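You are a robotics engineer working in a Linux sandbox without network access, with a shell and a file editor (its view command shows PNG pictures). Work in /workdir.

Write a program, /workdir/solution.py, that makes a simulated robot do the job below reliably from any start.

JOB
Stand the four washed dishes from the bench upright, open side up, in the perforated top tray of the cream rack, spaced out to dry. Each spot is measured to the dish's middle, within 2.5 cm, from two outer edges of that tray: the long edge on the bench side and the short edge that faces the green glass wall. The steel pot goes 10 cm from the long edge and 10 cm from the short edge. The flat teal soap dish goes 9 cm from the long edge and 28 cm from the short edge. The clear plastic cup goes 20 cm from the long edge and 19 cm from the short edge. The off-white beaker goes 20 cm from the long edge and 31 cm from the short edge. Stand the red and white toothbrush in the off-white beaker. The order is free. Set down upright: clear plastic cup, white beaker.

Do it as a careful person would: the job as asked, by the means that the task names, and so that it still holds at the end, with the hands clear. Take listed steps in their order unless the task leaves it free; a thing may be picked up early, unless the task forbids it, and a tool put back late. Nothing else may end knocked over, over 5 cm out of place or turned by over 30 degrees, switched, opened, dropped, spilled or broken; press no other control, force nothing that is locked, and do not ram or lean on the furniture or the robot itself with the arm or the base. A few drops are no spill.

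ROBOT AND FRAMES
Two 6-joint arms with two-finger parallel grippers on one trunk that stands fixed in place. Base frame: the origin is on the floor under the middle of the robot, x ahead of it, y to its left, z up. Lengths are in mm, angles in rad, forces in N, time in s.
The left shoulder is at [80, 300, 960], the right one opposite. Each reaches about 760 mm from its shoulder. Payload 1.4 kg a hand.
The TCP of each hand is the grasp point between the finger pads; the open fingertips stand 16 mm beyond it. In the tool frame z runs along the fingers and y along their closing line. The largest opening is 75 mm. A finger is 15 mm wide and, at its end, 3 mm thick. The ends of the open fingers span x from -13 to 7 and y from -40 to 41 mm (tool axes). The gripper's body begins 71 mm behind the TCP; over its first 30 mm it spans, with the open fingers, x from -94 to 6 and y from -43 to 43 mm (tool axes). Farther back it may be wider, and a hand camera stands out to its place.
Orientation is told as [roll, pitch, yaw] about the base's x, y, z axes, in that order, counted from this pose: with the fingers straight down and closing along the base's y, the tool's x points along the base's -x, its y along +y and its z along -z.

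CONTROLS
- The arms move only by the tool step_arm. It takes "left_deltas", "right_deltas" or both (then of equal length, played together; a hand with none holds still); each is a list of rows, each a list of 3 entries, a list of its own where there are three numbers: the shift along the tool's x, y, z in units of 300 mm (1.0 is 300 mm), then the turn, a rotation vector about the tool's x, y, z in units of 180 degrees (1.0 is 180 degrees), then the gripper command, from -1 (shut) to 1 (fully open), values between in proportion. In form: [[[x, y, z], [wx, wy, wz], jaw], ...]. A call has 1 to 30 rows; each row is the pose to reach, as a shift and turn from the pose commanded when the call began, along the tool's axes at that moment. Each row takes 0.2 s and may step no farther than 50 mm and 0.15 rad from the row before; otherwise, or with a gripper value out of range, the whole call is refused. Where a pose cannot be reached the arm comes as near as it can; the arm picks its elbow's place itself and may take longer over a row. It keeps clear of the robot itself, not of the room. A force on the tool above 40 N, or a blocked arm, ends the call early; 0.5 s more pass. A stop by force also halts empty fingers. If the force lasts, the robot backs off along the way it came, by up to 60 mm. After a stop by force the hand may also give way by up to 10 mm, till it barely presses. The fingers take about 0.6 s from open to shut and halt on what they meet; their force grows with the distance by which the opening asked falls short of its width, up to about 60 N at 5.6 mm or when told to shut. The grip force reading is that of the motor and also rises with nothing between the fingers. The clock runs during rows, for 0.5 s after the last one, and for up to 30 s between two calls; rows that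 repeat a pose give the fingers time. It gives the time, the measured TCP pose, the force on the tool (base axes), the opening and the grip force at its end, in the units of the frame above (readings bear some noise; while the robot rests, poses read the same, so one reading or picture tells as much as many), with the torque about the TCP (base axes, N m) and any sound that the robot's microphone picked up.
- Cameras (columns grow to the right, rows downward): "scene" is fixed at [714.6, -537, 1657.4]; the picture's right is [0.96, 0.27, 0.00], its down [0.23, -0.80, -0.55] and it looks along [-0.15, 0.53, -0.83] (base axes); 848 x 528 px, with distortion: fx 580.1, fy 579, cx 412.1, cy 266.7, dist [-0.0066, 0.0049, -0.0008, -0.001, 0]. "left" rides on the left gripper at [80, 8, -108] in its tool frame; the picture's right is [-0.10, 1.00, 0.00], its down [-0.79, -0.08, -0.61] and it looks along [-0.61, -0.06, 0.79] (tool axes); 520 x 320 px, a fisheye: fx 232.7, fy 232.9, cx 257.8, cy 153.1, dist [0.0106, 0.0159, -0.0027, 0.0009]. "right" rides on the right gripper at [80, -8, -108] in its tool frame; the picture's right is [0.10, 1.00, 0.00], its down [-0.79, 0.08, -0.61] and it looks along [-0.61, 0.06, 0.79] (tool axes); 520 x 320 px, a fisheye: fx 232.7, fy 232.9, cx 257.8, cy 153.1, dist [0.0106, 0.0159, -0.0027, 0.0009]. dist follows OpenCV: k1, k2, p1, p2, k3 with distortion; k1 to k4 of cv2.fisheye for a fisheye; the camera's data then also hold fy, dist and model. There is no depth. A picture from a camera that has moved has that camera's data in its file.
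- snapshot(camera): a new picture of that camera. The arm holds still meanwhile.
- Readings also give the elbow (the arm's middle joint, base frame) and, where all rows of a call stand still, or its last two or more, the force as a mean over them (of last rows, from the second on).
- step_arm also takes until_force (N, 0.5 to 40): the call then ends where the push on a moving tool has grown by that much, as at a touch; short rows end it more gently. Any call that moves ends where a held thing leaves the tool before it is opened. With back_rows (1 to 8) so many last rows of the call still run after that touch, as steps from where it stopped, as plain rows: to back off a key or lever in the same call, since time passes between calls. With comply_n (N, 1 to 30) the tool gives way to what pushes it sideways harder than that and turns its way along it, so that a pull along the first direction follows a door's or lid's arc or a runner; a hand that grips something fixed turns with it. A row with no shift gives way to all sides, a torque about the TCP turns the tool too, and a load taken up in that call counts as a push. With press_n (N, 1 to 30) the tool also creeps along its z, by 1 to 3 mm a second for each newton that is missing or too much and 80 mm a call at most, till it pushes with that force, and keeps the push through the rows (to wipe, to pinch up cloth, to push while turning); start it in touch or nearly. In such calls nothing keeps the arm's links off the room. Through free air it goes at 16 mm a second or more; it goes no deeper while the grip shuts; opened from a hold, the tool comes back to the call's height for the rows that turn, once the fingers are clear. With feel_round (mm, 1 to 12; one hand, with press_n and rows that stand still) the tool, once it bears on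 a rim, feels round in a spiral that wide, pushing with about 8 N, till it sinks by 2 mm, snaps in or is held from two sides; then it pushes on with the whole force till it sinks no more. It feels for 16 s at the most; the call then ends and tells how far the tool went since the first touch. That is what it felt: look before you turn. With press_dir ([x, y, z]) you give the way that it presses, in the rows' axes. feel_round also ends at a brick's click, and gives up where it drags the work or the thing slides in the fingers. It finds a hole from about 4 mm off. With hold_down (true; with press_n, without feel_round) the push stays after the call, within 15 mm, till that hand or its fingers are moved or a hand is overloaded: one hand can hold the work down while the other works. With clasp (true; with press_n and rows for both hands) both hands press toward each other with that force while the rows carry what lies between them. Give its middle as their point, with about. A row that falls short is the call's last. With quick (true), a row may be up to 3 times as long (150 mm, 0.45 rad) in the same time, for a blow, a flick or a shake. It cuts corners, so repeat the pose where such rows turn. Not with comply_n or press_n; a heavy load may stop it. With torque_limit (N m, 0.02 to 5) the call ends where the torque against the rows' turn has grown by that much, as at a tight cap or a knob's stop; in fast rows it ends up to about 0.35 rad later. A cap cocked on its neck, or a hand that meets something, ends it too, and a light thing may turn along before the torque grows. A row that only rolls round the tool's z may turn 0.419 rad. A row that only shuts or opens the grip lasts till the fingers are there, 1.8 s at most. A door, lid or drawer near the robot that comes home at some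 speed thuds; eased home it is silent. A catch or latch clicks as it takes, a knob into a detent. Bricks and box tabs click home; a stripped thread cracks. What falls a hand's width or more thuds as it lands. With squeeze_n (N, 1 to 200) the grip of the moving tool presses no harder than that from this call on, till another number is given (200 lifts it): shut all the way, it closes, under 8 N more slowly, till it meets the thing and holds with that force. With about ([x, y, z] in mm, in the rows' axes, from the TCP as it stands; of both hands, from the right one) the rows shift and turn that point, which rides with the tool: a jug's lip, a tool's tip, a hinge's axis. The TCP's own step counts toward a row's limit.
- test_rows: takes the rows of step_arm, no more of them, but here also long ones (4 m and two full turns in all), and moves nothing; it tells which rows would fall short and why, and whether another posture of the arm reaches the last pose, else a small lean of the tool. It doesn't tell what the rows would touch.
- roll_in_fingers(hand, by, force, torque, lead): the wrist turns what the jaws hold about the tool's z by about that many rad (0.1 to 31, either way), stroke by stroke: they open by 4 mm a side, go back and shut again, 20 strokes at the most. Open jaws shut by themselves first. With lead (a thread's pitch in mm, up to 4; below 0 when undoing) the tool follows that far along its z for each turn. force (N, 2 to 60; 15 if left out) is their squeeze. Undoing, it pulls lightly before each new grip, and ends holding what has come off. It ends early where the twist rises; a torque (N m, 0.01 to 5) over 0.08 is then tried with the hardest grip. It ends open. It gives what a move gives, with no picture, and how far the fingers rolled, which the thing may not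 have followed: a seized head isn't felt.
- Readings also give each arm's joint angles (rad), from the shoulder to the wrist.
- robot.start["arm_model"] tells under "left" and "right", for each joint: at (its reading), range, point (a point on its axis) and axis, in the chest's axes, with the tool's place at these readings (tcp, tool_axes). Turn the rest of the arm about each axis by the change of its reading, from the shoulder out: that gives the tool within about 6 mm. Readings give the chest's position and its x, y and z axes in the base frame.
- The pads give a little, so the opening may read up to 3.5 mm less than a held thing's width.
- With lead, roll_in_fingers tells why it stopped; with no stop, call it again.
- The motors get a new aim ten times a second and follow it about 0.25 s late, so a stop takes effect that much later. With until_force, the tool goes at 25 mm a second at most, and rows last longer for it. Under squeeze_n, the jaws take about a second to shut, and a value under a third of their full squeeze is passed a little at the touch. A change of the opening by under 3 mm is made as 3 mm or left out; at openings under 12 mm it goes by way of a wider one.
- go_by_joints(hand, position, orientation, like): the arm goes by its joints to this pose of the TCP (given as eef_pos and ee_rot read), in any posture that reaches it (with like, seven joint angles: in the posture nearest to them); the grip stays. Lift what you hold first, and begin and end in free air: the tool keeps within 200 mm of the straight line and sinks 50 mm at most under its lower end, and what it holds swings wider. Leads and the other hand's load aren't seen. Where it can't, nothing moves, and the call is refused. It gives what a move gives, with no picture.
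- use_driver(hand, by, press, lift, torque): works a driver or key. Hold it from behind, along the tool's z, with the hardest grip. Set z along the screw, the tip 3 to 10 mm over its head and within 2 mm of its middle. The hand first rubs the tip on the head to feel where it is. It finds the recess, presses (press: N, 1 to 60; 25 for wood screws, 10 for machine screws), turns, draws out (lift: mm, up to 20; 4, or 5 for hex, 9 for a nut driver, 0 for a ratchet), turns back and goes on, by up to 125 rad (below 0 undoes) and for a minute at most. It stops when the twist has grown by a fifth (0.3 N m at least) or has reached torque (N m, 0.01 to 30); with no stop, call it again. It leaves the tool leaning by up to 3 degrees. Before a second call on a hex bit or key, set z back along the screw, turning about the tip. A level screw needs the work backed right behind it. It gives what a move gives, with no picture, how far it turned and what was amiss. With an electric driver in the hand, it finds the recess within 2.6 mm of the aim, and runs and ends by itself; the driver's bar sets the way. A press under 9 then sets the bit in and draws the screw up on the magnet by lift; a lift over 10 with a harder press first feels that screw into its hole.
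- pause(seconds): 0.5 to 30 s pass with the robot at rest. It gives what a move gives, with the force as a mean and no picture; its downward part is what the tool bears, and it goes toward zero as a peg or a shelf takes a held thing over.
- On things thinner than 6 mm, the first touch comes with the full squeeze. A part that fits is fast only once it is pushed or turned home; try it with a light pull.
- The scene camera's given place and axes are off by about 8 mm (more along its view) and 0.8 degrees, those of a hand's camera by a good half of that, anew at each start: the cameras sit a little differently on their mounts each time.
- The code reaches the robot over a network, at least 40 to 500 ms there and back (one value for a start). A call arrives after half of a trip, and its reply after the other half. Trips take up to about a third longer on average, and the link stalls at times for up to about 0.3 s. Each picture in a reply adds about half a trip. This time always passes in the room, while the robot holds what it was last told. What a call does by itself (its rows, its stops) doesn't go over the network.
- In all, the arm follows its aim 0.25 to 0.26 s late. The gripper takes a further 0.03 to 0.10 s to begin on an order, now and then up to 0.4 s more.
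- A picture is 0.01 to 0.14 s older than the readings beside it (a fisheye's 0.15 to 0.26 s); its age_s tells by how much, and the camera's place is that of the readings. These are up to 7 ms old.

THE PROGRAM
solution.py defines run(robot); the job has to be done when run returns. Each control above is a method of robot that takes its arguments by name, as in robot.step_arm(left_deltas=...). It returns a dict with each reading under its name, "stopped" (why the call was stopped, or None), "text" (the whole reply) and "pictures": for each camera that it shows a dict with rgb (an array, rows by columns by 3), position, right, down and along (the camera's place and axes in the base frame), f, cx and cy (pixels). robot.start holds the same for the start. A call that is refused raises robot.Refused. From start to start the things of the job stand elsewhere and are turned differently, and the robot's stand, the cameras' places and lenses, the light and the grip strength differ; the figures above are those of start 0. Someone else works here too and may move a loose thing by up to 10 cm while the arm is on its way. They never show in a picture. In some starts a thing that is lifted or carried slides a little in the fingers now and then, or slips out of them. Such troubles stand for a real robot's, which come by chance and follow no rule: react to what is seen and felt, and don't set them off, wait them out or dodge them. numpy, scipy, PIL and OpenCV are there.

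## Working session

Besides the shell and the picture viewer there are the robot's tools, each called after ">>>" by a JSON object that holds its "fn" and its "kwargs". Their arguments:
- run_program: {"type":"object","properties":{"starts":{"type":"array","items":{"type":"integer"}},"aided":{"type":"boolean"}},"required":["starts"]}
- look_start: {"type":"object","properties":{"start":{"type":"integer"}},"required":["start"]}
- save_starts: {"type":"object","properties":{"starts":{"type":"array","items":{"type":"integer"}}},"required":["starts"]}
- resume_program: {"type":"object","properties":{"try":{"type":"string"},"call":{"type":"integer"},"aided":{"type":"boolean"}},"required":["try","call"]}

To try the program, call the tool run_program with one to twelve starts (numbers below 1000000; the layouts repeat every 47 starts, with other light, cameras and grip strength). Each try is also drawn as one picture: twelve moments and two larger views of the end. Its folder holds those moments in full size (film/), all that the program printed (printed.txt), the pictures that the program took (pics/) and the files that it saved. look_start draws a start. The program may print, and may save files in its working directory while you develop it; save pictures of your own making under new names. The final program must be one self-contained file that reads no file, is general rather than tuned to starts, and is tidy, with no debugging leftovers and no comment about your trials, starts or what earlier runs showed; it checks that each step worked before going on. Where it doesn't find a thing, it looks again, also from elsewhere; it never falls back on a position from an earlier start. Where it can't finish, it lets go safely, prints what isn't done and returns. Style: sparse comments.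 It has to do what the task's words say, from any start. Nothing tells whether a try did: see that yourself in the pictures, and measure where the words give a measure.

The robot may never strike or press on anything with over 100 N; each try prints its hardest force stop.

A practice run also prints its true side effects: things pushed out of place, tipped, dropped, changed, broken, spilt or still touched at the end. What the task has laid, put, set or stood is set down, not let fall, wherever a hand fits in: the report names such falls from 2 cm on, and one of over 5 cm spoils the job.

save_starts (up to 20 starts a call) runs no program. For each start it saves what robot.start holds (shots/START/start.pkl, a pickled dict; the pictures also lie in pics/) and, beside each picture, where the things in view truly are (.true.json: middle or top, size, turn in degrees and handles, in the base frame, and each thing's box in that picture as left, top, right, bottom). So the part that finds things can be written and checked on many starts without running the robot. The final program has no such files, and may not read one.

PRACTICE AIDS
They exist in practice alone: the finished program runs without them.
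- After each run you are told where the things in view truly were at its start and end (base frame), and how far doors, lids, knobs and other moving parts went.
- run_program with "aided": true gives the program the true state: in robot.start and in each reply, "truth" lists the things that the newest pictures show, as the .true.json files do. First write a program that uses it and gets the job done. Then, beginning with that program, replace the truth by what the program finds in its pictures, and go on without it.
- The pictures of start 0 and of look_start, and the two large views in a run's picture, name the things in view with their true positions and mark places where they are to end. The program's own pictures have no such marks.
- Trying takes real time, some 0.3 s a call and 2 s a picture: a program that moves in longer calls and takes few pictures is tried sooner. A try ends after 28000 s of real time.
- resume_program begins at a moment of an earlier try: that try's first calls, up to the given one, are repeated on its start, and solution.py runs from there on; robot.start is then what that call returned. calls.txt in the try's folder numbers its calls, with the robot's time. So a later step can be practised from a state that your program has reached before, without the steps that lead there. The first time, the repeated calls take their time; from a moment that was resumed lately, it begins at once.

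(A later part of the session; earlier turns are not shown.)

```bash
cd /workdir && cat src/i_job.py
```

```text
# ---------------------------------------------------------------- the job

FOUND = 0.25
CLEAR_FIT = {DISH: 0.46, CUP: 0.31, BEAKER: 0.33, BRUSH: 0.45, POT: 0.33}
ROUNDS = 22
BRUSH_SWEEP = Tub("the room that the toothbrush may lean into", 165, 68, 0, 0, None, None, None)


class Job:
    def __init__(self, robot):
        self.robot = robot
        self.arms = [Arm(robot, "left", 1), Arm(robot, "right", -1)]
        self.scene = self.first_scene = self.without_arms(View(robot.start["pictures"]["scene"]))
        self.tray = None
        self.things, self.missing, self.lost, self.not_set_down = {}, list(THINGS), set(), set()
        self.doubts, self.failed = [], []
        self.alarms, self.tries = collections.Counter(), collections.Counter()
        self.strict = True

    def without_arms(self, view):
        for arm in self.arms:
            view.hide(arm_balls(arm.side, arm.joints, arm.gap, upper_arm=True), 8)
        return view

    def look(self):
        view = View(self.robot.snapshot(camera="scene")["pictures"]["scene"]).at(self.scene.pose)
        return self.without_arms(view)

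    def obstacles(self):
        things = {**self.things, **(UNSEEN if set(self.missing) - self.lost else {})}
        if stands(things.get(BRUSH)):
            things[BRUSH_SWEEP] = things[BEAKER]
        return things

    def park(self, arm):
        """Draw the arm aside, to where it hides least of the tray and the bench."""
        area = apply(self.tray, grid(np.arange(-130, 480, 20), np.arange(-300, 440, 20), [0, 50]))
        postures = np.array([(arm.side * swing, *rest, 0, 0) for swing in (0.6, 0.3, 0.9, 1.2)
                             for rest in ((-0.1, 1.75, 1.1), (-0.5, 2.15, 0.9), (-0.5, 1.3, 1.2))])
        blank = copy.copy(self.scene)

        def cost(q):
            balls = arm_balls(arm.side, q, OPEN, upper_arm=True)
            blank.clear = np.ones_like(self.scene.clear)
            hidden = (~blank.hide(balls, 8).sees(area)).sum()
            to_wall = (placed(inverse(self.tray), balls) @ [0, 1, 0, -1]).min() - GLASS_WALL
            return hidden + 30 * norm(q - postures[0]) + 100 * max(60 - to_wall, 0)

        goal = min(postures, key=cost)
        if abs(goal - arm.aim).max() > 0.1:
            try:
                path = route(arm, goal, self.tray, self.obstacles())
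            except Setback:
                path = [arm.aim - [0, 0.35, 0, 0, 0, 0], goal]
            arm.follow(path)

    def views(self, arm, target, count):
        for q in itertools.islice(viewpoints(arm, target, self.tray, self.obstacles()), count):
            with contextlib.suppress(Setback):
                arm.follow(route(arm, q, self.tray, self.obstacles()))
                yield arm.look()

    def first_views(self):
        yield self.scene
        for swing in (0, 0.3, 0.6):
            for arm in self.arms:
                arm.follow([np.r_[arm.side * swing, arm.aim[1:]]])
            yield self.look()
            yield from (arm.look() for arm in self.arms)

    def calibrate(self):
        for arm in self.arms:
            arm.follow([arm.aim - [0, 0.35, 0, 0, 0, 0]])
        self.tray = next((tray for tray in map(find_tray, self.first_views()) if tray is not None), None)
        if self.tray is None:
            raise Setback("the rack's tray is nowhere to be seen")
        for arm in self.arms:
            self.park(arm)
        rough, sights = self.tray, {arm: [] for arm in self.arms}
        for arm in self.arms:
            for view in self.views(arm, self.tray, 14):
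                found = register(view, self.tray)
                if found:
                    sights[arm].append((view.joints, found[0]))
                    self.tray = adjust(self.arms, rough, sights)
                if len(sights[arm]) == 7:
                    break
            self.park(arm)
        view = self.look()
        found = register(view, rough) or register(self.scene, rough)
        if not found or min(map(len, sights.values())) < 3:
            raise Setback("the cameras cannot make out the tray's holes")
        self.scene = self.first_scene = view.at(self.tray @ found[0])

    def doubted(self, thing, pose):
        """How often the hand's camera has failed to find the thing at this place."""
        return sum(other is thing and norm(origin(pose) - origin(place)) < 12 for other, place in self.doubts)

    def locate(self, views, thing, stayed):
        """The likeliest pose of the thing in these pictures, or None. Stayed: merit and pose where it last was."""
        def credit(merit, pose):
            return merit - 0.07 * self.doubted(thing, pose)

        rests = [copy.copy(view) for view in views]
        for rest, other in itertools.product(rests, set(THINGS) - {BRUSH, *self.missing}):
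            rest.hide_thing(other, self.things[other])
        tipped = thing in self.things and credit(*stayed) < FOUND + 0.1
        results = [stayed] + [result for rest in rests for result in sightings(rest, thing, self.tray, tipped)]
        for i, (merit, pose) in enumerate(results):
            if len(views) > 1 and merit > FOUND and self.surprising(thing, pose):
                results[i] = agreed_merit(rests, thing, pose, self.tray), pose
        if len(views) > 1 and thing is BRUSH and self.handled_brush():
            results += [standing_brush(views, self.tray, self.things[BEAKER]), *propped_brush(views, self.tray)]
        merit, pose = max(results, key=lambda result: credit(*result))
        return pose if merit > FOUND else None

    def handled_brush(self):
        return any(plan.thing is BRUSH and plan.width for plan in self.failed) or stands(self.things.get(BRUSH))

    def surprising(self, thing, pose):
        """Whether the thing may have been knocked or dropped to get there."""
        last = self.things.get(thing, pose)
        stayed = upright(pose) == upright(last) and norm(origin(pose) - origin(last)) < 15
        if (stayed and not self.doubted(thing, pose)) or in_beaker(thing, pose):
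            return False
        return (not upright(pose) or over_tray(pose, self.tray) or over_tray(last, self.tray)
                or (thing is BRUSH and self.handled_brush()))

    def find(self, *views):
        """Look for the missing things, first for those that seem to be where they last were.

        Gives the surprising poses that only one picture speaks for.
        """
        view, hints = views[0], []
        stayed = {thing: (0, self.tray) for thing in self.missing}
        for thing in set(self.missing) & set(self.things):
            last = self.things[thing]
            if thing is not BRUSH and upright(last):
                last = shift(origin(last)) @ turn(Z, heading(last))
            if in_beaker(thing, last):
                merit, pose = standing_brush([view], self.tray, self.things[BEAKER])
            else:
                tint = ground_tint(view, thing, self.tray, over_tray(last, self.tray))
                merit, pose = rate(view, thing, tint, last if thing is BRUSH else settled(thing, last, self.tray))
            stayed[thing] = 1.25 * merit, pose
        order = {thing: (stayed[thing][0] < FOUND + 0.1, thing is CUP, thing is BRUSH) for thing in self.missing}
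        for thing in sorted(order, key=order.get):
            pose = self.locate(views, thing, stayed[thing])
            if pose is not None and len(views) == 1 and self.surprising(thing, pose):
                hints.append(pose)
                self.lost.discard(thing)
            elif pose is not None:
                self.things[thing] = pose
                self.missing.remove(thing)
        return hints

    def survey(self):
        """Find all things with the scene camera, and those that it misses with the hands' cameras."""
        view = self.look()
        view.compare(self.first_scene)
        if unchanged(self.scene, view, apply(self.tray, on_floor(HOLES))) < 0.3:
            moved = find_tray(view)
            self.tray = self.tray if moved is None else moved
        self.scene, self.missing = view, list(THINGS)
        hints = self.find(view)
        places = hints + [self.things[thing] for thing in self.missing if thing in self.things]
        for place in places + list(self.tray @ shift([0, 300, 300, 300], [0, 50, -200, 300], 0)):
            arm = self.arms[int(place[Y, 3] < 0)]
            if set(self.missing) - self.lost:
                for view in self.views(arm, place, 1):
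                    self.find(view, self.scene)
                self.park(arm)
        self.lost = set(self.missing)

    def watch(self, arm, scene):
        """Make sure in this scene picture that the things are still where they were."""
        things = self.things
        if arm.load:
            scene.hide_thing(arm.load[0], arm.tool @ arm.load[1])
            things = bystanders(things, arm.load[0])
        for thing, pose in things.items():
            needed = 0.4 - 0.1 * self.alarms[thing]
            if thing not in self.missing and unchanged(self.scene, scene, apply(pose, thing.balls[:, :3])) < needed:
                self.alarms[thing] += 1
                self.missing.append(thing)
                raise Moved(f"the {thing.name} has been moved")

    def facing(self, view, thing, pose):
        return view.facing(apply(pose, thing.anchor[None])[0], self.tray, bystanders(self.things, thing))

    def travel(self, arm, tool):
        path = route(arm, solve_joints(arm.side, tool), self.tray, bystanders(self.things, arm.load and arm.load[0]))
        arm.follow(path[:18], 22 if arm.load else 36)
        arm.follow(path[18:], 20 if arm.load else 30)

    def approach(self, plan):
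        """Bring the open fingers round the thing, taking its pose anew on the way in."""
        arm, thing = plan.arm, plan.thing
        arm.opening = plan.opening
        self.travel(arm, backed_off(self.things[thing] @ plan.arrival, BACK_OFF))
        for distance in (30, 12):
            pose, hand, scene = self.things[thing], arm.look(), self.look()
            self.watch(arm, scene)
            views = [self.facing(view, thing, pose) for view in ((hand, scene) if thing is BRUSH else (hand,))]
            spread = on_ground(thing, pose, 3.5, 2 if thing is BRUSH else 3.5)
            if in_beaker(thing, pose):
                views = [view.hide_thing(BEAKER, self.things[BEAKER]) for view in views]
                spread = 3, 3, 2, 0.05, 0.05, 0
            found = fit(views, thing, pose, spread)
            if thing is not BRUSH and not upright(pose):
                other = fit(views, thing, end_for_end(thing, pose, self.tray), spread)
                if other.quality > found.quality + 0.04:
                    self.things[thing] = other.pose
                    raise Moved(f"the {thing.name} lies the other way round")
            if found.seen > 12 and found.quality < CLEAR_FIT[thing] * 0.75 ** self.doubted(thing, pose):
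                self.doubts.append((thing, pose))
                raise Moved(f"the {thing.name} is not where it seemed to be")
            self.things[thing] = found.pose
            tool = found.pose @ plan.arrival
            arm.glide(backed_off(tool, distance))
        if (thing is BRUSH and not stands(pose)) or (thing is DISH and not plan.firm):
            arm.touch_down(tool, 7 if plan.firm else 14)
        else:
            arm.settle()
            arm.glide(tool, 5)
            arm.settle(3)

    def lift(self, plan):
        arm, thing = plan.arm, plan.thing
        arm.grip(0, squeeze_n=thing.squeeze)
        if not max(plan.width - 6, EMPTY) < arm.gap < plan.width + 12:
            raise Setback(f"the fingers missed the {thing.name}")
        arm.load = thing, plan.held
        self.not_set_down.add(thing)
        arm.stay()
        arm.glide(lifting(thing, self.things[thing]) @ backed_off(arm.tool, 10), 6, correct=False)
        arm.settle(8)
        self.see_load(arm)
        fingertips = inverse(arm.load[1]) @ shift(0, 0, TIP)
        if self.strict and thing is POT and fingertips[Z, 3] > POT.height - 13:
            raise Setback(f"the {thing.name} has slid down to the fingertips")

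    def see_load(self, arm):
        """Take the load's pose in the hand anew from the pictures."""
        thing, held = arm.load
        hand, scene = arm.look(), self.look()
        tool = hand.tool
        views = [self.facing(view, thing, tool @ held) for view in (hand, scene)]
        spread = np.array([4, 1.5, 4, 0.06, 0.08, 0.06])
        near, far = (fit(views, thing, tool @ held, scale * spread, pivot=tool) for scale in (1, 2.5))
        found = far if far.evidence > near.evidence + 2 else near
        if found.quality > (0.4 if thing is BRUSH else 0.22):
            now = inverse(tool) @ found.pose
            arm.load = thing, now @ turn(Z, -heading(inverse(held) @ now) * thing.is_round)
        elif self.strict:
            raise Setback(f"the {thing.name} does not sit in the hand as it should")
        self.watch(arm, scene)

    def destination(self, plan):
        """Where to let go of the load, and the pose just before that."""
        cost, end, over = best_place(plan, plan.arm.load[1], self.tray, self.things)
        if not np.isfinite(cost):
            raise Setback(f"the {plan.thing.name} cannot be set down the way it sits in the hand")
        return end, over

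    def drag(self, plan):
        """Draw the thing nearer under the fingertips."""
        arm, thing = plan.arm, plan.thing
        sink = arm.tool[Z, 3] - 7 - (self.things[thing] @ plan.arrival)[Z, 3]
        self.things[thing] = best_place(plan, plan.held, self.tray, self.things)[1]
        arm.glide(shift(0, 0, -7) @ arm.tool, 4, correct=False)
        arm.glide(shift(0, 0, sink) @ self.things[thing] @ inverse(plan.held), 6, correct=False)
        arm.stay()
        arm.glide(shift(0, 0, HOVER) @ arm.tool, correct=False)

    def set_down(self, plan, end, over):
        arm, thing = plan.arm, plan.thing
        self.travel(arm, over @ inverse(arm.load[1]))
        self.see_load(arm)
        grip = inverse(arm.load[1])
        arm.glide(over @ grip)
        try:
            if in_beaker(thing, end):
                arm.settle()
                arm.glide(shift(0, 0, 40) @ end @ grip, 10)
            arm.touch_down(end @ grip, 10.5)
        except Setback:
            arm.glide(over @ grip, correct=False)
            raise
        self.things[thing], arm.load = end, None
        self.not_set_down.discard(thing)
        arm.grip(plan.opening, rows=4)
        arm.glide(backed_off(arm.tool, 25))
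        arm.glide(backed_off(forward(arm.side, arm.aim), retreat(thing) - 25), 16)

    def withdraw(self, plan):
        """After a setback: put back what the hand still holds, let go and rise clear."""
        arm, thing = plan.arm, plan.thing
        for attempts_left in (2, 1, 0):
            if arm.load:
                with contextlib.suppress(Setback):
                    arm.follow([arm.aim - [0, 0.05, 0, 0, 0, 0]], 10)
                    self.see_load(arm)
                    end = self.things[thing] if attempts_left else settled(thing, arm.tool @ arm.load[1], self.tray)
                    self.set_down(plan, end, lifting(thing, end) @ end)
        arm.load = None
        arm.grip(plan.opening, rows=4)
        arm.stay()
        arm.follow([arm.aim - [0, 0.04, 0, 0, 0, 0]], 10)
        arm.follow([arm.aim + [0, -0.22, 0.12, 0, 0, 0]], 20)

    def fetch(self, plan):
        self.tries[plan.thing] += 1
        self.strict = sum(earlier.thing is plan.thing for earlier in self.failed) < 3
        try:
            self.approach(plan)
            if plan.width:
                self.lift(plan)
                self.set_down(plan, *self.destination(plan))
            else:
                self.drag(plan)
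            if not plan.firm:
                self.failed.append(plan)
        except Setback as setback:
            print(setback)
            if not isinstance(setback, Moved):
                self.failed.append(plan)
            self.strict = False
            self.withdraw(plan)

    def in_place(self, thing, tolerance):
        if thing in self.missing:
            return False
        pose = self.things[thing]
        if thing is BRUSH:
            return stands(pose) and BEAKER not in self.missing and upright(self.things[BEAKER])
        return upright(pose) and norm(origin(pose) - origin(goal_pose(thing, self.tray))) < tolerance

    def done(self, thing, tolerance=18):
        """A thing that has only fallen into its place still has to be picked up and set down."""
        return self.in_place(thing, tolerance) and thing not in self.not_set_down

    def next_plan(self):
        for thing in sorted(THINGS, key=lambda thing: self.tries[thing] // 5):
            ready = thing is not BRUSH or self.in_place(BEAKER, 22)
            if ready and thing not in self.missing and not self.done(thing) and self.tries[thing] < 10:
                plan = choose_grasp(self.arms, thing, self.tray, self.things, self.failed)
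                if plan:
                    return plan
        return None

    def work(self):
        self.calibrate()
        for rounds_left in range(ROUNDS, -1, -1):
            try:
                for arm in self.arms:
                    self.park(arm)
                self.survey()
                plan = rounds_left and self.next_plan()
                if not plan:
                    return
                self.fetch(plan)
            except Setback as setback:
                print(setback)


def run(robot):
    job = Job(robot)
    try:
        job.work()
    except Setback as setback:
        print(setback)
    undone = [thing.name for thing in THINGS if not job.done(thing, 23)]
    print("Not done: " + ", ".join(undone) if undone else "Everything is in place.")
```

```bash
cd /workdir && cat src/a_geometry.py src/b_camera.py
```

```text
"""Stand the washed dishes in the rack's top tray and the toothbrush in the beaker.

The holes in the tray serve as a calibration target for the cameras and both arms. The things are found
by fitting their outlines to the pictures, and each grasp is chosen so that the hand is clear both where
it takes the thing and where it sets it down. Lengths are in mm; poses are 4x4 matrices in the base frame.
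"""
import collections
import contextlib
import copy
import functools
import itertools

import cv2
import numpy as np
from scipy import ndimage
from scipy.optimize import least_squares
from scipy.spatial.transform import Rotation

X, Y, Z = range(3)
BENCH_Z, TRAY_Z, RIM_Z = 800.0, 820.0, 851.0
TRAY_HALF = np.array([133.0, 190.0])
BENCH_EDGE, GLASS_WALL = 162.0, -690.0  # along the tray's x and y
HOLE_PITCH = 10.5
HOLES = np.array([(i, j) for i in range(-9, 10) for j in range(-14, 15) if (i + j) % 2 == 0])


# ---------------------------------------------------------------- poses

def shift(*xyz):
    offset = np.stack(np.broadcast_arrays(*xyz), -1) if len(xyz) == 3 else np.asarray(xyz[0], float)
    pose = np.tile(np.eye(4), offset.shape[:-1] + (1, 1))
    pose[..., :3, 3] = offset
    return pose


def turn(axis, angle):
    angle = np.asarray(angle, float)
    i, j = (axis + 1) % 3, (axis + 2) % 3
    pose = np.tile(np.eye(4), angle.shape + (1, 1))
    pose[..., i, i] = pose[..., j, j] = np.cos(angle)
    pose[..., j, i] = np.sin(angle)
    pose[..., i, j] = -np.sin(angle)
    return pose


def twist(vector):
    """The pose of a shift (first three entries) and a rotation vector (last three)."""
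    pose = shift(vector[..., :3])
    pose[..., :3, :3] = Rotation.from_rotvec(vector[..., 3:]).as_matrix()
    return pose


def untwist(pose):
    return np.concatenate([pose[..., :3, 3], Rotation.from_matrix(pose[..., :3, :3]).as_rotvec()], -1)


def inverse(pose):
    back = np.tile(np.eye(4), pose.shape[:-2] + (1, 1))
    back[..., :3, :3] = np.swapaxes(pose[..., :3, :3], -1, -2)
    back[..., :3, 3] = -(back[..., :3, :3] @ pose[..., :3, 3:])[..., 0]
    return back


def apply(pose, points):
    return points @ np.swapaxes(pose[..., :3, :3], -1, -2) + pose[..., None, :3, 3]


def origin(pose):
    return pose[..., :3, 3]


def heading(pose):
    return np.arctan2(pose[..., 1, 0], pose[..., 0, 0])


def norm(vectors):
    return np.sqrt((vectors * vectors).sum(-1))


def ramp(value, low, high):
    return np.clip((value - low) / (high - low), 0, 1)


def grid(*axes):
    return np.stack(np.meshgrid(*axes, indexing="ij"), -1).reshape(-1, len(axes)).astype(float)


# ---------------------------------------------------------------- arm model

UPPER_ARM, FOREARM, FOREARM_BEND = 264.0, np.hypot(245, 60), np.arctan2(60, 245)
FINGERS_DOWN = np.diag([-1.0, 1.0, -1.0, 1.0])
WRIST_TO_TOOL = turn(Y, np.pi / 2) @ shift(44, 0, 166.3)
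JOINT_LOW = np.array([-2.3, -1.45, 0.42, -1.46, -1.44, -1.98])
JOINT_HIGH = np.array([2.3, 1.95, 2.95, 1.46, 1.44, 1.98])
OPEN = 75.0
TIP = 16.5


def link_frames(side, q):
    """Shoulder, elbow, forearm's end, wrist and tool for joints (swing, shoulder, elbow, pitch, yaw, roll)."""
    shoulder = shift(60, 300 * side, 960) @ turn(Z, q[..., 0]) @ shift(20, 0, 0) @ turn(Y, q[..., 1])
    elbow = shoulder @ shift(0, 0, UPPER_ARM) @ turn(Y, q[..., 2] - np.pi / 2)
    end = elbow @ shift(245, 0, 60) @ turn(Y, q[..., 3])
    wrist = end @ shift(74, 0, 0) @ turn(Z, q[..., 4]) @ turn(X, q[..., 5])
    return shoulder, elbow, end, wrist, wrist @ WRIST_TO_TOOL


def forward(side, q):
    return link_frames(side, q)[-1]


def solve_joints(side, tool):
    """Joints for a tool pose; out of reach the elbow comes out nearly straight, which is past its limit."""
    wrist = tool @ inverse(WRIST_TO_TOOL)
    x, y, z = np.moveaxis(origin(wrist) - [60, 300 * side, 960], -1, 0)
    swing = np.arctan2(y, x)
    axes = turn(Z, -swing) @ wrist
    pitch = np.arctan2(-axes[..., 2, 0], axes[..., 0, 0])
    out, up = np.hypot(x, y) - 20 - 74 * np.cos(pitch), z + 74 * np.sin(pitch)
    cosine = (out ** 2 + up ** 2 - UPPER_ARM ** 2 - FOREARM ** 2) / (2 * UPPER_ARM * FOREARM)
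    bend = np.arccos(np.clip(cosine, -1, 0.993))
    shoulder = np.arctan2(out, up) - np.arctan2(FOREARM * np.sin(bend), UPPER_ARM + FOREARM * np.cos(bend))
    elbow = bend + FOREARM_BEND
    return np.stack([swing, shoulder, elbow, pitch - shoulder - elbow + np.pi / 2,
                     np.arcsin(np.clip(axes[..., 1, 0], -1, 1)), np.arctan2(-axes[..., 1, 2], axes[..., 1, 1])], -1)


def finger_balls():
    """Balls (x, y, z, radius) that fill one wedge-shaped finger, y counted from its pad."""
    balls = []
    for z in (15, 12, 8, 3, -3, -10, -18, -27, -37, -48):
        radius = np.interp(z, [-50, -10, TIP], [13.5, 3.0, 1.5])
        pad = np.interp(z, [-55, -10], [3, 0])
        back = np.interp(z, [-48, -42, TIP], [-94, -63, -7])
        count = int((7 - back) / max(2.2 * radius, 6)) + 1
        balls += [(x, pad + radius, z, radius) for x in np.linspace(7 - radius, back + radius, count)]
    return np.array(balls)


FINGER = finger_balls()
PALM = np.array([(x, y, -74, 14) for x in (-81, -56, -32, -8) for y in (-32, 0, 32)]
                + [(-44, 0, -102, 30), (-44, 0, -135, 30), (-44, 0, -166, 34), (-82, 0, -95, 18)], float)


def hand_balls(side, gap, camera=True):
    finger = FINGER + [0, gap / 2, 0, 0]
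    stalk = [(x, 5 * side, -122, 7) for x in (0, 16, 32, 48, 64)] + [(84, 8 * side, -121, 17)]
    return np.vstack([finger, finger * [1, -1, 1, 1], PALM] + ([stalk] if camera else []))


LINK_BALLS = [np.array(balls, float) for balls in (
    [(0, 0, z, 42) for z in (0, 55, 110, 165, 220, 264)],
    [(x, 0, min(x, 60), 38) for x in (45, 95, 145, 195)],
    [(0, 0, 0, 42), (74, 0, 55, 42)])]


def placed(pose, balls):
    radii = np.broadcast_to(balls[:, 3:], pose.shape[:-2] + (len(balls), 1))
    return np.concatenate([apply(pose, balls[:, :3]), radii], -1)


def arm_balls(side, q, gap, upper_arm=False):
    frames = link_frames(side, q)
    parts = [placed(frame, balls) for frame, balls in zip(frames, LINK_BALLS)][0 if upper_arm else 1:]
    return np.concatenate(parts + [placed(frames[-1], hand_balls(side, gap))], -2)


# ---------------------------------------------------------------- pictures

WALLS = np.vstack([grid(np.linspace(-132, 132, 34), [-189, 189], np.arange(-9, 27, 7), [5]),
                   grid([-132, 132], np.linspace(-189, 189, 48), np.arange(-9, 27, 7), [5])])


class View:
    """A picture with its camera. Channels: log brightness, warmth and greenness."""

    def __init__(self, picture):
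        self.pose = shift(picture["position"])
        axes = np.array([picture["right"], picture["down"], picture["along"]], float).T
        self.pose[:3, :3] = Rotation.from_matrix(axes).as_matrix()
        self.focal = np.array([picture["f"], picture.get("fy", picture["f"])])
        self.centre = np.array([picture["cx"], picture["cy"]])
        self.dist = np.array(picture["dist"], float)
        self.fisheye = picture["model"] == "fisheye"
        red, green, blue = np.moveaxis(np.log(picture["rgb"].astype(np.float32) + 12), -1, 0)
        self.channels = np.dstack([(red + green + blue) / 3, red - blue, green - (red + blue) / 2])
        self.edge_maps, self.changed = {}, 1
        self.clear = np.zeros(red.shape, np.uint8)
        self.clear[2:-2, 2:-2] = 1
        if self.fisheye:
            rows, columns = np.indices(red.shape)
            self.clear[np.hypot(columns - self.centre[0], rows - self.centre[1]) > 1.08 * self.focal[0]] = 0

    def at(self, pose):
        view = copy.copy(self)
        view.pose = pose
        return view

    def project(self, points):
        local = (points - origin(self.pose)) @ self.pose[:3, :3]
        x, y, z = np.moveaxis(local, -1, 0)
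        if self.fisheye:
            off_axis = np.hypot(x, y) + 1e-9
            angle = np.minimum(np.arctan2(off_axis, z), 1.6)
            scale = angle * np.polyval([*self.dist[::-1], 1], angle * angle) / off_axis
            return np.stack([x * scale, y * scale], -1) * self.focal + self.centre
        k1, k2, p1, p2, k3 = self.dist
        x, y = (np.clip(value / np.maximum(z, 1), -1.5, 1.5) for value in (x, y))
        r2 = x * x + y * y
        scale = np.polyval([k3, k2, k1, 1], r2)
        return np.stack([x * scale + 2 * p1 * x * y + p2 * (r2 + 2 * x * x),
                         y * scale + 2 * p2 * x * y + p1 * (r2 + 2 * y * y)], -1) * self.focal + self.centre

    def sample(self, image, pixels):
        flat = pixels.reshape(-1, pixels.shape[-2], 2).astype(np.float32)
        values = cv2.remap(image, flat, None, cv2.INTER_LINEAR)
        return values.reshape(pixels.shape[:-1] + image.shape[2:])

    def edges(self, blur, shading):
        """Gradients across and down the picture, scaled so that every clear edge peaks near one."""
        if (blur, shading) not in self.edge_maps:
            smooth = cv2.GaussianBlur(self.channels, (0, 0), blur) * np.float32([shading, 2.5, 2])
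            across, down = (cv2.Sobel(smooth, -1, *order, scale=1 / 8) for order in ((1, 0), (0, 1)))
            window = np.ones((2 * round(2 * blur) + 1,) * 2, np.uint8)
            scale = cv2.dilate(np.sqrt((across ** 2 + down ** 2).sum(-1)), window)[..., None] + 0.022 / blur
            self.edge_maps[blur, shading] = across / scale, down / scale
        return self.edge_maps[blur, shading]

    def red(self):
        """How far each pixel is red; at the edge of something red it passes one half."""
        colour = cv2.GaussianBlur(self.channels, (0, 0), 0.7) - np.median(self.channels, (0, 1))
        red = np.minimum(colour[..., 1], -colour[..., 2])
        return ramp(red / np.maximum(cv2.dilate(red, np.ones((5, 5), np.uint8)), 0.16), 0.25, 0.65)

    def compare(self, earlier):
        """Mark where the picture differs from an earlier one of the same camera."""
        change = cv2.GaussianBlur(self.channels - earlier.channels, (0, 0), 1.0)
        change = norm((change - np.median(change, (0, 1))) * np.float32([1, 2.5, 2]))
        self.changed = np.maximum(ramp(cv2.dilate(change, np.ones((3, 3), np.uint8)), 0.06, 0.12), 1 - earlier.clear)

    def sees(self, points):
        return self.sample(self.clear, self.project(points)) > 0

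    def hide(self, balls, margin=2.0):
        """Leave out the part of the picture that these balls cover."""
        self.clear = self.clear.copy()
        local = apply(inverse(self.pose), balls[:, :3])
        size = self.focal[0] * (1.25 * balls[:, 3] + margin) / (norm(local) if self.fisheye else local[:, Z])
        for pixel, radius, depth in zip(self.project(balls[:, :3]), size, local[:, Z]):
            if depth > 20:
                cv2.circle(self.clear, tuple(np.round(pixel).astype(int).tolist()), int(radius + 1), 0, -1)
        return self

    def hide_thing(self, thing, pose):
        self.clear = self.clear.copy()
        outline = cv2.convexHull(self.project(apply(pose, thing.balls[:, :3])).round().astype(np.int32))
        cv2.fillConvexPoly(self.clear, outline, 0)
        cv2.polylines(self.clear, [outline], True, 0, 7)
        return self

    def facing(self, target, tray, things):
        """A copy without the tray's walls and the things that stand in front of this point."""
        view, eye = self.at(self.pose), origin(self.pose)
        walls = placed(tray, WALLS)
        view.hide(walls[norm(walls[:, :3] - eye) < norm(target - eye) - 10], 0.5)
        for thing, pose in things.items():
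            if norm(apply(pose, thing.anchor[None])[0] - eye) < norm(target - eye):
                view.hide_thing(thing, pose)
        return view


# ---------------------------------------------------------------- the tray as a calibration target

def dark_spots(view, tray, reach):
    """Centres, in the plane of the tray's floor, of the round dark spots within reach of its middle."""
    steps = np.arange(-reach, reach + 1.0)
    pixels = view.project(apply(tray, grid(steps, steps, [0]))).reshape(len(steps), len(steps), 2)
    plane = view.sample(view.channels[..., 0] - 0.3 * view.channels[..., 1], pixels)
    fine = cv2.GaussianBlur(plane, (0, 0), 2.3)
    depth = cv2.GaussianBlur(plane, (0, 0), 5) - fine
    xx, yy, xy = (cv2.Sobel(fine, -1, *order) for order in ((0, 2), (2, 0), (1, 1)))
    is_round = np.hypot(xx - yy, 2 * xy) < 0.55 * (xx + yy)
    peaks = (depth == ndimage.maximum_filter(depth, 9)) & (depth > 0.015) & is_round
    i, j = np.nonzero((peaks & (view.sample(view.clear, pixels) > 0))[1:-1, 1:-1]) + np.ones((2, 1), int)

    def vertex(before, after):
        return (before - after) / (2 * (before + after - 2 * depth[i, j]) - 1e-9)

    return np.stack([steps[i] + vertex(depth[i - 1, j], depth[i + 1, j]),
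                     steps[j] + vertex(depth[i, j - 1], depth[i, j + 1]), 0 * i], -1)


def nearest_holes(spots):
    diagonal = np.round(spots[:, :2] @ [[1, 1], [1, -1]] / (2 * HOLE_PITCH))
    holes = diagonal @ [[1, 1], [1, -1]]
    return holes, norm(spots[:, :2] - holes * HOLE_PITCH)


def on_floor(holes):
    return np.c_[holes * HOLE_PITCH, np.zeros(len(holes))]


def lattice_links(spots, tolerance):
    """Which pairs of spots are neighbouring holes. The lower shelf's holes look closer together and are left out."""
    excess = norm(spots[:, None] - spots) - 1.41 * HOLE_PITCH
    links = abs(excess) < tolerance
    return links & ((links.sum(1) >= 4) & ((excess < -tolerance - 1).sum(1) < 3))[:, None]


def number_holes(view, found):
    """The lattice repeats, so its outermost rows have to tell which hole is which. Gives what register does."""
    smooth = cv2.GaussianBlur(view.channels, (0, 0), 0.9) * np.float32([1, 2.5, 2])
    floor = on_floor(HOLES)
    crosses = floor + np.array([(0, 0, 0), (9, 0, 0), (0, 9, 0), (-9, 0, 0), (0, -9, 0)])[:, None]

    def support(step):
        seen = view.at(shift(*step * HOLE_PITCH, 0) @ view.pose)
        at_rim = floor + (origin(seen.pose) - floor) * (RIM_Z - TRAY_Z) / seen.pose[Z, 3]
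        visible = seen.sees(floor) & (abs(at_rim[:, :2]) < TRAY_HALF - 8).all(1)
        colours = seen.sample(smooth, seen.project(crosses))
        stands_out = ramp(norm(colours[0] - (colours[1:3] + colours[3:]) / 2).min(0), 0.05, 0.12)
        dark = np.array([tuple(hole) in found for hole in HOLES - step])
        return (visible * (1.2 * stands_out + 0.4 * dark - 0.6)).sum(), seen.pose, (visible * (1.6 * dark - 0.6)).sum()

    steps = [np.array(step) for step in itertools.product(range(-7, 8), repeat=2) if sum(step) % 2 == 0]
    return max(map(support, steps), key=lambda result: result[0])[1:]


def register(view, tray):
    """The camera's pose in the tray's frame and the number of holes that speak for it, or None."""
    spots = dark_spots(view, tray, 235)
    if len(spots) < 40:
        return None
    apart = norm(spots[:, None] - spots)
    in_lattice = lattice_links(spots, 2.8 if view.fisheye else 1.6).any(1)
    seed = np.argmax((apart[:, in_lattice] < 45).sum(1) * in_lattice - 0.04 * norm(spots))
    given = view.at(inverse(tray) @ view.pose)
    pixels, rays = given.project(spots), spots - origin(given.pose)
    start = shift(on_floor(nearest_holes(spots)[0])[seed] - spots[seed]) @ given.pose
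    rays = rays @ start[:3, :3]

    def pairs(change):
        pose = start @ twist(change)
        down = rays @ pose[:3, :3].T
        return nearest_holes(origin(pose) - down * (pose[Z, 3] / down[:, Z:]))

    spread = np.array([8, 8, 12, 0.015, 0.015, 0.015]) * (4 if view.fisheye else 1)
    change = np.zeros(6)
    for radius in (25, 35, 50, 70, 100, 150, 500, 500):
        holes, miss = pairs(change)
        used = (apart[seed] < radius) & (miss < (4 if radius < 60 else 2.5))
        if used.sum() < 4:
            return None
        change = least_squares(
            lambda c: np.r_[2 * (view.at(start @ twist(c)).project(on_floor(holes[used])) - pixels[used]).ravel(),
                            c / spread], change, loss="soft_l1", x_scale=spread).x
    holes, miss = pairs(change)
    pose, votes = number_holes(view.at(start @ twist(change)), {tuple(hole) for hole in holes[miss < 2].astype(int)})
    return (pose, votes) if votes > 60 else None


def find_tray(view):
    """The tray's pose: its x points across the long edge to the bench, its y away from the green wall."""
    area = shift(430, 0, TRAY_Z)
    spots = dark_spots(view, area, 430)[:, :2]
    neighbours = lattice_links(spots, 1.3)
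    inner = neighbours.any(1)
    if inner.sum() < 20:
        return None
    links = (spots[:, None] - spots)[neighbours]
    yaw = np.angle(-np.exp(4j * np.arctan2(links[:, 1], links[:, 0])).sum()) / 4
    middle = area @ shift(*np.median(spots[inner], 0), 0)
    fits = []
    for quarter in (-1, 0, 1):
        guess = middle @ turn(Z, yaw + quarter * np.pi / 2)
        fit = register(view, guess) if guess[:2, X] @ origin(guess)[:2] > 0 else None
        if fit:
            fits.append(fit)
    if not fits:
        return None
    seen = view.pose @ inverse(max(fits, key=lambda fit: fit[1])[0])
    ray = origin(seen) - origin(view.pose)
    return shift(origin(seen) + ray * (TRAY_Z - seen[Z, 3]) / ray[Z]) @ turn(Z, heading(seen))
```

```bash
cd /workdir && cat src/c_things.py src/d_finding.py
```

```text
# ---------------------------------------------------------------- the things

RUN = 4


class Tub:
    """An open vessel. Its plan is a rectangle (half sides: core) grown by a radius; its origin is under its middle."""

    shading = 1.0

    def __init__(self, name, height, top, foot, lip, spot, tint, squeeze, core=(0, 0), tinted=(0.3, 0.7)):
        self.name, self.height, self.top, self.foot, self.lip = name, height, top, foot, lip
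        self.spot, self.tint, self.squeeze, self.core = spot, tint, squeeze, np.array(core, float)
        self.is_round = not any(core)
        self.flare = np.arctan2(top - foot, height)
        self.anchor = np.array([0, 0, height / 2])
        self.size = top + norm(self.core)
        self.body = np.vstack([self.ring(12, share * self.radius(z), z)[0] for share in tinted
                               for z in (0.3 * height, 0.75 * height)])
        shell = [self.ring(24, self.radius(z) - 3, z)[0] for z in np.linspace(3, height - 3, 2 + int(height > 30))]
        self.balls = np.c_[np.vstack(shell), np.full(24 * len(shell), 3.0)]
        self.rests = turn(Z, np.radians([0] if self.is_round else np.arange(0, 180, 9)))
        on_its_side = shift(-height / 2, 0, foot) @ turn(Y, np.pi / 2 - self.flare)
        self.tipped = turn(Z, np.radians(np.arange(0, 360, 12))) @ on_its_side if height > self.size else []

    def radius(self, z):
        return self.foot + (self.top - self.foot) * np.clip(z / self.height, 0, 1)

    def ring(self, count, radius, z):
        """Points round the vessel and the outward directions there."""
        angle = (np.arange(count) + 0.5) * 2 * np.pi / count
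        far = np.stack([np.cos(angle), np.sin(angle)], -1) * (self.core + self.top) * 1.1
        core = np.clip(far, -self.core, self.core)
        outward = (far - core) / norm(far - core)[:, None]
        return np.c_[core + radius * outward, np.full(count, z)], np.c_[outward, np.zeros(count)]

    def outline(self, eye):
        """Runs of points on the edges seen from the eye, and their directions, in the vessel's frame."""
        rim, outward = (part.reshape(-1, RUN, 3) for part in self.ring(64, self.top, self.height))
        foot = self.ring(64, self.foot, 1.0)[0].reshape(-1, RUN, 3)
        facing = ((eye - rim) * (outward - [0, 0, np.tan(self.flare)])).sum((1, 2)) > 0
        along = np.cross([0, 0, 1], outward)
        if not self.is_round:
            near = ((eye - rim) * outward).sum((1, 2)) > 0
            outer = np.where(near[:, None, None], rim - [0, 0, 4], rim - [0, 0, 1.5])
            return np.vstack([outer, rim - self.lip * outward - [0, 0, 1]]), np.vstack([along, along])
        into, under = eye[Z] > self.height, eye[Z] < 0
        points = [(rim - into * facing[:, None, None] * self.lip * outward)[facing | into], foot[facing | under]]
        directions = [along[facing | into], along[facing | under]]
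        grazing = self.foot + eye[Z] * np.tan(self.flare)
        if norm(eye[:2]) > 1.05 * abs(grazing):
            for sign in (-1, 1):
                angle = np.arctan2(eye[Y], eye[X]) + sign * np.arccos(grazing / norm(eye[:2]))
                z = np.linspace(0.1, 0.92, 3 * RUN) * self.height
                side = np.stack([self.radius(z) * np.cos(angle), self.radius(z) * np.sin(angle), z], -1)
                points.append(side.reshape(-1, RUN, 3))
                directions.append(np.gradient(side, axis=0).reshape(-1, RUN, 3))
        return np.vstack(points), np.vstack(directions)

    def distance(self, points, hollow=False):
        beside = norm(np.maximum(abs(points[..., :2]) - self.core, 0)) - self.radius(points[..., Z])
        if hollow:
            beside = np.where(points[..., Z] > 3, abs(beside + self.lip / 2) - self.lip / 2, beside)
        above = abs(points[..., Z] - self.height / 2) - self.height / 2
        return np.hypot(np.maximum(beside, 0), np.maximum(above, 0)) + np.minimum(np.maximum(beside, above), 0)


def rod(start, end, radius):
    x, angle = grid([start, end], np.radians(np.arange(0, 360, 30))).T
    return np.stack([x, radius * np.cos(angle), radius * np.sin(angle)], -1)


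class Brush:
    """The toothbrush lying along x, head at -x; its origin is under its middle."""

    name, is_round, height, size, shading, squeeze = "toothbrush", False, 10.0, 88.0, 0.4, 25
    axis_z = 4.7
    anchor = np.array([14.5, 0, axis_z])
    head = grid(np.linspace(-83, -63, 6), [2], [axis_z])
    body = np.vstack([grid(np.linspace(0, 29, 8), [0], [axis_z]), head])
    balls = np.c_[grid(np.linspace(-82, 83, 16), [0], [axis_z]), np.full(16, axis_z)]
    rests, tipped = turn(Z, np.radians(np.arange(0, 360, 4))) @ shift(-anchor[X], 0, 0), []

    corners = np.vstack([grid([-87.5, -57.5], [-1.2, 2.2], [-4.5, 4.5]), grid([-86.5, -58.5], [-1.2, 2.2], [-5.5, 5.5]),
                         grid([-86.5, -58.5], [-2.2], [-4.5, 4.5]), grid([-85, -60], [12], [-4.7, 4.7])])
    heads = apply(shift(0, 0, axis_z) @ turn(X, np.radians([0, 90, 180, 270])), corners)
    neck, band = rod(-57, -3, 3) + [0, 0, axis_z], rod(-3, 32, 5) + [0, 0, axis_z]
    stretches = (-84, -62, 4, 7), (-55, -8, 0, 3), (0, 13, 0, 4.7), (17, 30, 0, 4.7), (38, 82, 0, 4.5)

    @staticmethod
    def tint(light, warm, green):
        return ramp(warm, 0.03, 0.15) * ramp(-green, 0.04, 0.14)

    def outline(self, eye):
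        across = np.array([0, self.axis_z - eye[Z], eye[Y]])
        across /= norm(across)
        points, directions = [], []
        for start, end, aside, radius in self.stretches:
            for sign in (-1, 1):
                points.append(grid(np.linspace(start, end, RUN), [aside], [self.axis_z]) + sign * radius * across)
                directions.append(np.tile([1.0, 0, 0], (RUN, 1)))
        for x in (-87, -59, -3, 32, 87):
            points.append([x, 0, self.axis_z] + np.linspace(-2.5, 2.5, RUN)[:, None] * across)
            directions.append(np.tile(across, (RUN, 1)))
        return np.array(points), np.array(directions)

    def distance(self, points, hollow=False):
        return norm(np.maximum(abs(points - [0, 0, self.axis_z]) - [82, 0, 0], 0)) - 6


class Clutter:
    """Stands for whatever may be on the bench or in the tray without having been seen."""

    size = 50.0

    def distance(self, points):
        return points[..., Z] - 2 * self.size


class Fingers:
    """The open fingers as the hand's own camera sees them, in the tool's frame."""

    shading = 1.0
    corners = np.array([(-55, 3.7, -34.5), (-34, 1.9, -12), (-7, 0.7, TIP), (7, 0.3, TIP), (7, 2.2, TIP),
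                        (7, 7.3, -13.5), (7, 18.8, -40.5), (7, 22.6, -50.5)]) + [0, OPEN / 2, 0]

    def outline(self, eye):
        sides = np.diff(self.corners, axis=0)
        points = self.corners[:-1, None] + np.linspace(0.15, 0.85, RUN)[:, None] * sides[:, None]
        points = np.vstack([points, points * [1, -1, 1]])
        directions = np.gradient(points, axis=1)
        return points, directions / norm(directions)[..., None]


def dark_steel(light, warm, green):
    return ramp(-light, 0.25, 0.55) * ramp(warm, -0.03, 0.01) * ramp(-warm, -0.28, -0.18) * ramp(-green, -0.08, -0.04)


def teal(light, warm, green):
    return ramp(-warm, 0.1, 0.18) * ramp(green, 0.02, 0.05) * ramp(warm, -0.55, -0.42)


def faint_blue(light, warm, green):
    return ramp(-warm, 0.015, 0.045) * ramp(warm, -0.18, -0.12)


def off_white(light, warm, green):
    return ramp(warm, 0.03, 0.08) * ramp(-warm, -0.35, -0.25) * ramp(green, -0.02, 0.01)


POT = Tub("steel pot", 51.5, 68, 64, 1.5, (100, 100), dark_steel, squeeze=50, tinted=(0.92, 0.97))
DISH = Tub("soap dish", 17, 30, 24, 5, (90, 280), teal, squeeze=25, core=(12.7, 31.8))
CUP = Tub("clear cup", 70.5, 30.5, 22.3, 0.5, (200, 190), faint_blue, squeeze=7)
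BEAKER = Tub("beaker", 84.5, 29, 26.3, 1.5, (200, 310), off_white, squeeze=15)
BRUSH = Brush()
THINGS = (DISH, CUP, BEAKER, BRUSH, POT)
UNSEEN = {Clutter(): shift(0, 0, BENCH_Z)}


# ---------------------------------------------------------------- finding things

COARSE, FINE = 2.0, 0.9
Fit = collections.namedtuple("Fit", "pose quality seen evidence")
BENCH_CELLS = shift(grid(np.arange(BENCH_EDGE, 540, 4), np.arange(-450, 560, 4), [BENCH_Z - TRAY_Z]))
TRAY_CELLS = shift(grid(np.arange(-120, 121, 4), np.arange(-176, 177, 4), [0]))


def edge_fit(view, thing, guesses, blur):
    """For guessed poses near the first: the summed support of the outline's runs, and how many are in view."""
    pose = guesses[0]
    points, directions = thing.outline(origin(inverse(pose) @ view.pose))
    flat = points.reshape(-1, 3)
    along = view.project(apply(pose, flat + 0.3 * directions.reshape(-1, 3))) - view.project(apply(pose, flat))
    along = (along / (norm(along)[:, None] + 1e-9)).astype(np.float32)
    pixels = view.project(apply(guesses, flat))
    across, down = (view.sample(image, pixels) for image in view.edges(blur, thing.shading))
    runs = (len(guesses), -1, RUN, 3)
    normal = norm((across * along[:, 1:] - down * along[:, :1]).reshape(runs).mean(2))
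    tangent = norm((across * along[:, :1] + down * along[:, 1:]).reshape(runs)).mean(2)
    seen = view.sample(view.clear, pixels).reshape(runs[:3]).min(2)
    return (np.maximum(normal - 0.5 * tangent, 0) * seen).sum(1), seen.sum(1)


def silhouette(view, corners, guesses):
    """For guessed poses near the first: pixels all round a convex part."""
    pixels = view.project(apply(guesses[0], corners)).astype(np.float32)
    hull = corners[cv2.convexHull(pixels, returnPoints=False)[:, 0]]
    points = hull[:, None] + np.arange(3)[:, None] / 3 * (np.roll(hull, -1, 0) - hull)[:, None]
    return view.project(apply(guesses, points.reshape(-1, 3))).astype(np.float32)


def area_sum(view, image, rings):
    """The image summed inside each ring of pixels."""
    centres = rings.mean(1, keepdims=True)
    spokes, chords = rings - centres, np.roll(rings, -1, 1) - np.roll(rings, 1, 1)
    areas = np.maximum(spokes[..., :1] * chords[..., 1:] - spokes[..., 1:] * chords[..., :1], 0) / 4
    means = sum(view.sample(image, centres + ((step + 0.5) / 8) ** 0.5 * spokes) for step in range(8)) / 8
    return (means * areas).sum(1)


def red_fit(view, brush, guesses, _):
    """Like edge_fit, but by what is red, less what is not, within the toothbrush's head (any way up) and band."""
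    seen = np.maximum(view.red, view.clear)
    maps = np.dstack([2 * view.red - seen, seen]).astype(np.float32)
    heads = np.array([area_sum(view, maps, silhouette(view, head, guesses)) for head in brush.heads])
    best = heads[..., 0].argmax(0)
    for part in (brush.heads[best[0]], brush.neck):
        cv2.fillConvexPoly(maps, silhouette(view, part, guesses[:1])[0].round().astype(np.int32), 0)
    sums = heads[best, np.arange(len(guesses))] + area_sum(view, maps, silhouette(view, brush.band, guesses))
    return sums.T / (60 if view.fisheye else 25)


def tint_map(view, thing, cells):
    """How far each pixel has the thing's colour, judged against the colour of the ground at these cells."""
    smooth = cv2.GaussianBlur(view.channels, (0, 0), 1.0)
    pixels = view.project(origin(cells))[view.sees(origin(cells))]
    ground = np.median(view.sample(smooth, pixels), 0) if len(pixels) > 200 else np.median(smooth, (0, 1))
    return thing.tint(*np.moveaxis(smooth - ground, -1, 0)).astype(np.float32)


def tint_fit(view, tint, points, guesses):
    pixels = view.project(apply(guesses, points))
    seen = view.sample(view.clear, pixels)
    return (view.sample(tint, pixels) * seen).sum(1) / (0.2 * seen.sum(1) + 0.8 * len(points))


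def fit(views, thing, pose, spread, tint=None, pivot=None, firmness=0.25):
    """The pose near the given one whose outline fits best. Spread: shifts and turns about the pivot frame.

    Quality is the outline's mean support (0 to 1), seen the number of its runs in view.
    """
    spread = np.asarray(spread, float)
    free = np.flatnonzero(spread)
    if pivot is None:
        pivot = shift(apply(pose, thing.anchor[None])[0])
    inner = inverse(pivot) @ pose
    match = red_fit if thing is BRUSH and tint is None else edge_fit

    def poses(samples):
        changes = np.zeros((len(samples), 6))
        changes[:, free] = samples * spread[free]
        return pivot @ twist(changes) @ inner

    def support(guesses, blur):
        total, seen = sum(np.array(match(view, thing, guesses, blur)) for view in views)
        return (total + 0.3) / (seen + 2), seen, total - 0.15 * seen

    random = np.random.default_rng(0)
    samples = np.vstack([np.zeros(len(free)), random.normal(size=(600 * len(free), len(free)))])
    for step in range(5 + 2 * len(free)):
        guesses = poses(samples)
        merit = support(guesses, COARSE if step < 1 + len(free) // 2 else FINE)[2] - firmness * (samples ** 2).sum(1)
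        if tint is not None:
            merit += 6 * tint_fit(views[0], tint, thing.body, guesses)
        elite = samples[np.argsort(-merit)[:10 * len(free)]]
        a, b, c = elite[(random.random((3, 70 * len(free))) ** 2 * len(elite)).astype(int)]
        samples = np.vstack([elite, a + 0.5 * (b - c) * random.random((len(a), 1))
                             + 0.2 * 0.7 ** step * random.normal(size=a.shape)])
    final = poses(samples[:1])
    return Fit(final[0], *(value[0] for value in support(final, FINE)))


def upright(pose):
    return pose[Z, Z] > 0.9


def on_ground(thing, pose, spread, rise=0):
    """The spread for fitting a thing that rests on something level."""
    return spread, spread, rise, 0, 0, 0 if thing.is_round and upright(pose) else spread / 70


def rate(view, thing, tint, guess):
    """Merit and pose of the best fit near a guess, judged by outline and colour."""
    found = fit([view], thing, guess, on_ground(thing, guess, 3), tint)
    return found.quality * np.sqrt(tint_fit(view, tint, thing.body, found.pose[None])[0]), found.pose


def search(view, thing, tint, cells, rests):
    """The best few of what rate gives for the thing in these resting poses, anywhere on these cells."""
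    probes = thing.anchor[None] if thing is BRUSH else thing.body
    colour = tint_fit(view, tint, probes - thing.anchor * [1, 1, 0], cells)
    cells = cells[colour > (0.4 if thing is DISH else 0.18)]
    tiles = np.floor(origin(cells)[:, :2] / 60) @ [1, 100]
    rough = []
    for tile, rest in itertools.product(np.unique(tiles), rests):
        guesses = cells[tiles == tile] @ rest
        guesses = np.roll(guesses, len(guesses) // 2, 0)
        total, seen = edge_fit(view, thing, guesses, COARSE)
        merit = (total + 0.3) / (seen + 4) * np.sqrt(tint_fit(view, tint, thing.body, guesses))
        rough.append((merit.max(), guesses[merit.argmax()]))
    results = []
    for _, guess in sorted(rough, key=lambda result: -result[0]):
        if len(results) < 3 and all(norm(origin(guess) - origin(pose)) > 12 for _, pose in results):
            results.append(rate(view, thing, tint, guess))
    return results


def over_tray(pose, tray):
    return (abs(origin(inverse(tray) @ pose)[:2]) < TRAY_HALF).all()


def settled(thing, pose, tray):
    """The pose, moved up or down till the thing rests on the bench or the tray."""
    lowest = (apply(pose, thing.balls[:, :3])[:, Z] - thing.balls[:, 3]).min()
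    return shift(0, 0, (TRAY_Z if over_tray(pose, tray) else BENCH_Z) - lowest) @ pose


def end_for_end(tub, pose, tray):
    """The pose of a tub that lies in the same place, but with its mouth the other way."""
    middle = shift(apply(pose, tub.anchor[None])[0])
    return settled(tub, middle @ turn(Z, np.pi) @ inverse(middle) @ pose, tray)


def ground_tint(view, thing, tray, in_tray, tipped=False):
    """The thing's colour map. In the tray or on its side it has changed the picture; on its side it looks paler."""
    tint = tint_map(view, thing, tray @ BENCH_CELLS)
    if in_tray:
        tint = np.maximum(tint, tint_map(view, thing, tray @ TRAY_CELLS)) * view.changed
    return np.maximum(tint, 0.7 * view.changed) * view.changed if tipped and not view.fisheye else tint


def sightings(view, thing, tray, tipped):
    """Merits and poses for the thing on the bench or in the tray, if asked also on its side."""
    results = []
    for cells in (BENCH_CELLS, TRAY_CELLS):
        results += search(view, thing, ground_tint(view, thing, tray, cells is TRAY_CELLS), tray @ cells, thing.rests)
        if tipped and len(thing.tipped):
            tint = ground_tint(view, thing, tray, cells is TRAY_CELLS, tipped)
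            results += [(0.9 * merit, pose) for merit, pose in search(view, thing, tint, tray @ cells, thing.tipped)]
    return results


def agreed_merit(views, thing, pose, tray):
    """A merit that is high only if every picture that shows the place speaks for the pose."""
    merits, shares = [], []
    for view in views:
        view = view.facing(apply(pose, thing.anchor[None])[0], tray, {})
        tint = ground_tint(view, thing, tray, over_tray(pose, tray), not upright(pose))
        merits.append(rate(view, thing, tint, pose)[0])
        shares.append(view.sees(apply(pose, thing.body)).mean() ** 2 + 0.01)
    return np.exp(np.average(np.log(np.array(merits) + 0.01), weights=shares))


def brush_in(beaker, yaw, lean, spin):
    """The toothbrush with its handle's end on the beaker's bottom."""
    return (beaker @ turn(Z, yaw) @ shift(-42 * np.tan(lean), 0, 5) @ turn(Y, np.pi / 2 + lean) @ turn(X, spin)
            @ shift(-87, 0, -BRUSH.axis_z))


def standing_brush(views, tray, beaker):
    """Merit and pose of the toothbrush leaning in the beaker, found by its red head."""
    guesses = brush_in(beaker, *grid(np.radians(np.arange(0, 360, 4)), np.radians([20, 23, 26, 28]), [0]).T)
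    merit = np.inf
    for view in views:
        tint = ground_tint(view, BRUSH, tray, over_tray(beaker, tray))
        head, body = (tint_fit(view, tint, points, guesses) for points in (BRUSH.head, BRUSH.body))
        merit = np.minimum(merit, head + 0.2 * body)
    return 0.6 * merit.max(), guesses[merit.argmax()]


def propped_brush(views, tray):
    """Merits and poses for the toothbrush at any slant, its head and band where both pictures show red."""
    axes = np.arange(-170, 440, 4), np.arange(-230, 330, 4), np.arange(-16, 90, 4)
    points = apply(tray, grid(*axes)).reshape(*map(len, axes), 3)
    red = np.min([view.sample(view.red * view.clear, view.project(points)) for view in views], 0) > 0.5
    labels = ndimage.label(red, np.ones((3, 3, 3)))[0]
    spots = [points[labels == label].mean(0) for label, _ in collections.Counter(labels[red]).most_common(5)]
    for head, band in itertools.permutations(spots, 2):
        way = band - head
        if abs(norm(way) - 87) < 15 and abs(way[Z]) < 55:
            yaw, slant = np.arctan2(way[Y], way[X]), np.arcsin(way[Z] / norm(way))
            middle = shift((head + band) / 2) @ turn(Z, yaw) @ turn(Y, -slant)
            pose = fit(views, BRUSH, middle @ shift(29, 0, -BRUSH.axis_z), (3, 3, 3, 0, 0.04, 0.04), pivot=middle).pose
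            yield agreed_merit(views, BRUSH, pose, tray), pose


def unchanged(before, after, points):
    """The share of the earlier picture's edges round these points that are still there; 1 if they are hidden."""
    region = np.zeros_like(before.clear)
    cv2.fillConvexPoly(region, cv2.convexHull(before.project(points).round().astype(np.int32)), 1)
    region = (cv2.dilate(region, np.ones((5, 5), np.uint8)) & before.clear & after.clear) > 0
    old, new = (np.stack(view.edges(1.4, 0.4))[:, region] for view in (before, after))
    weight = (old ** 2).sum((0, 2))
    return ((weight * (old * new).sum((0, 2))).sum() + 2) / ((weight ** 2).sum() + 2)
```

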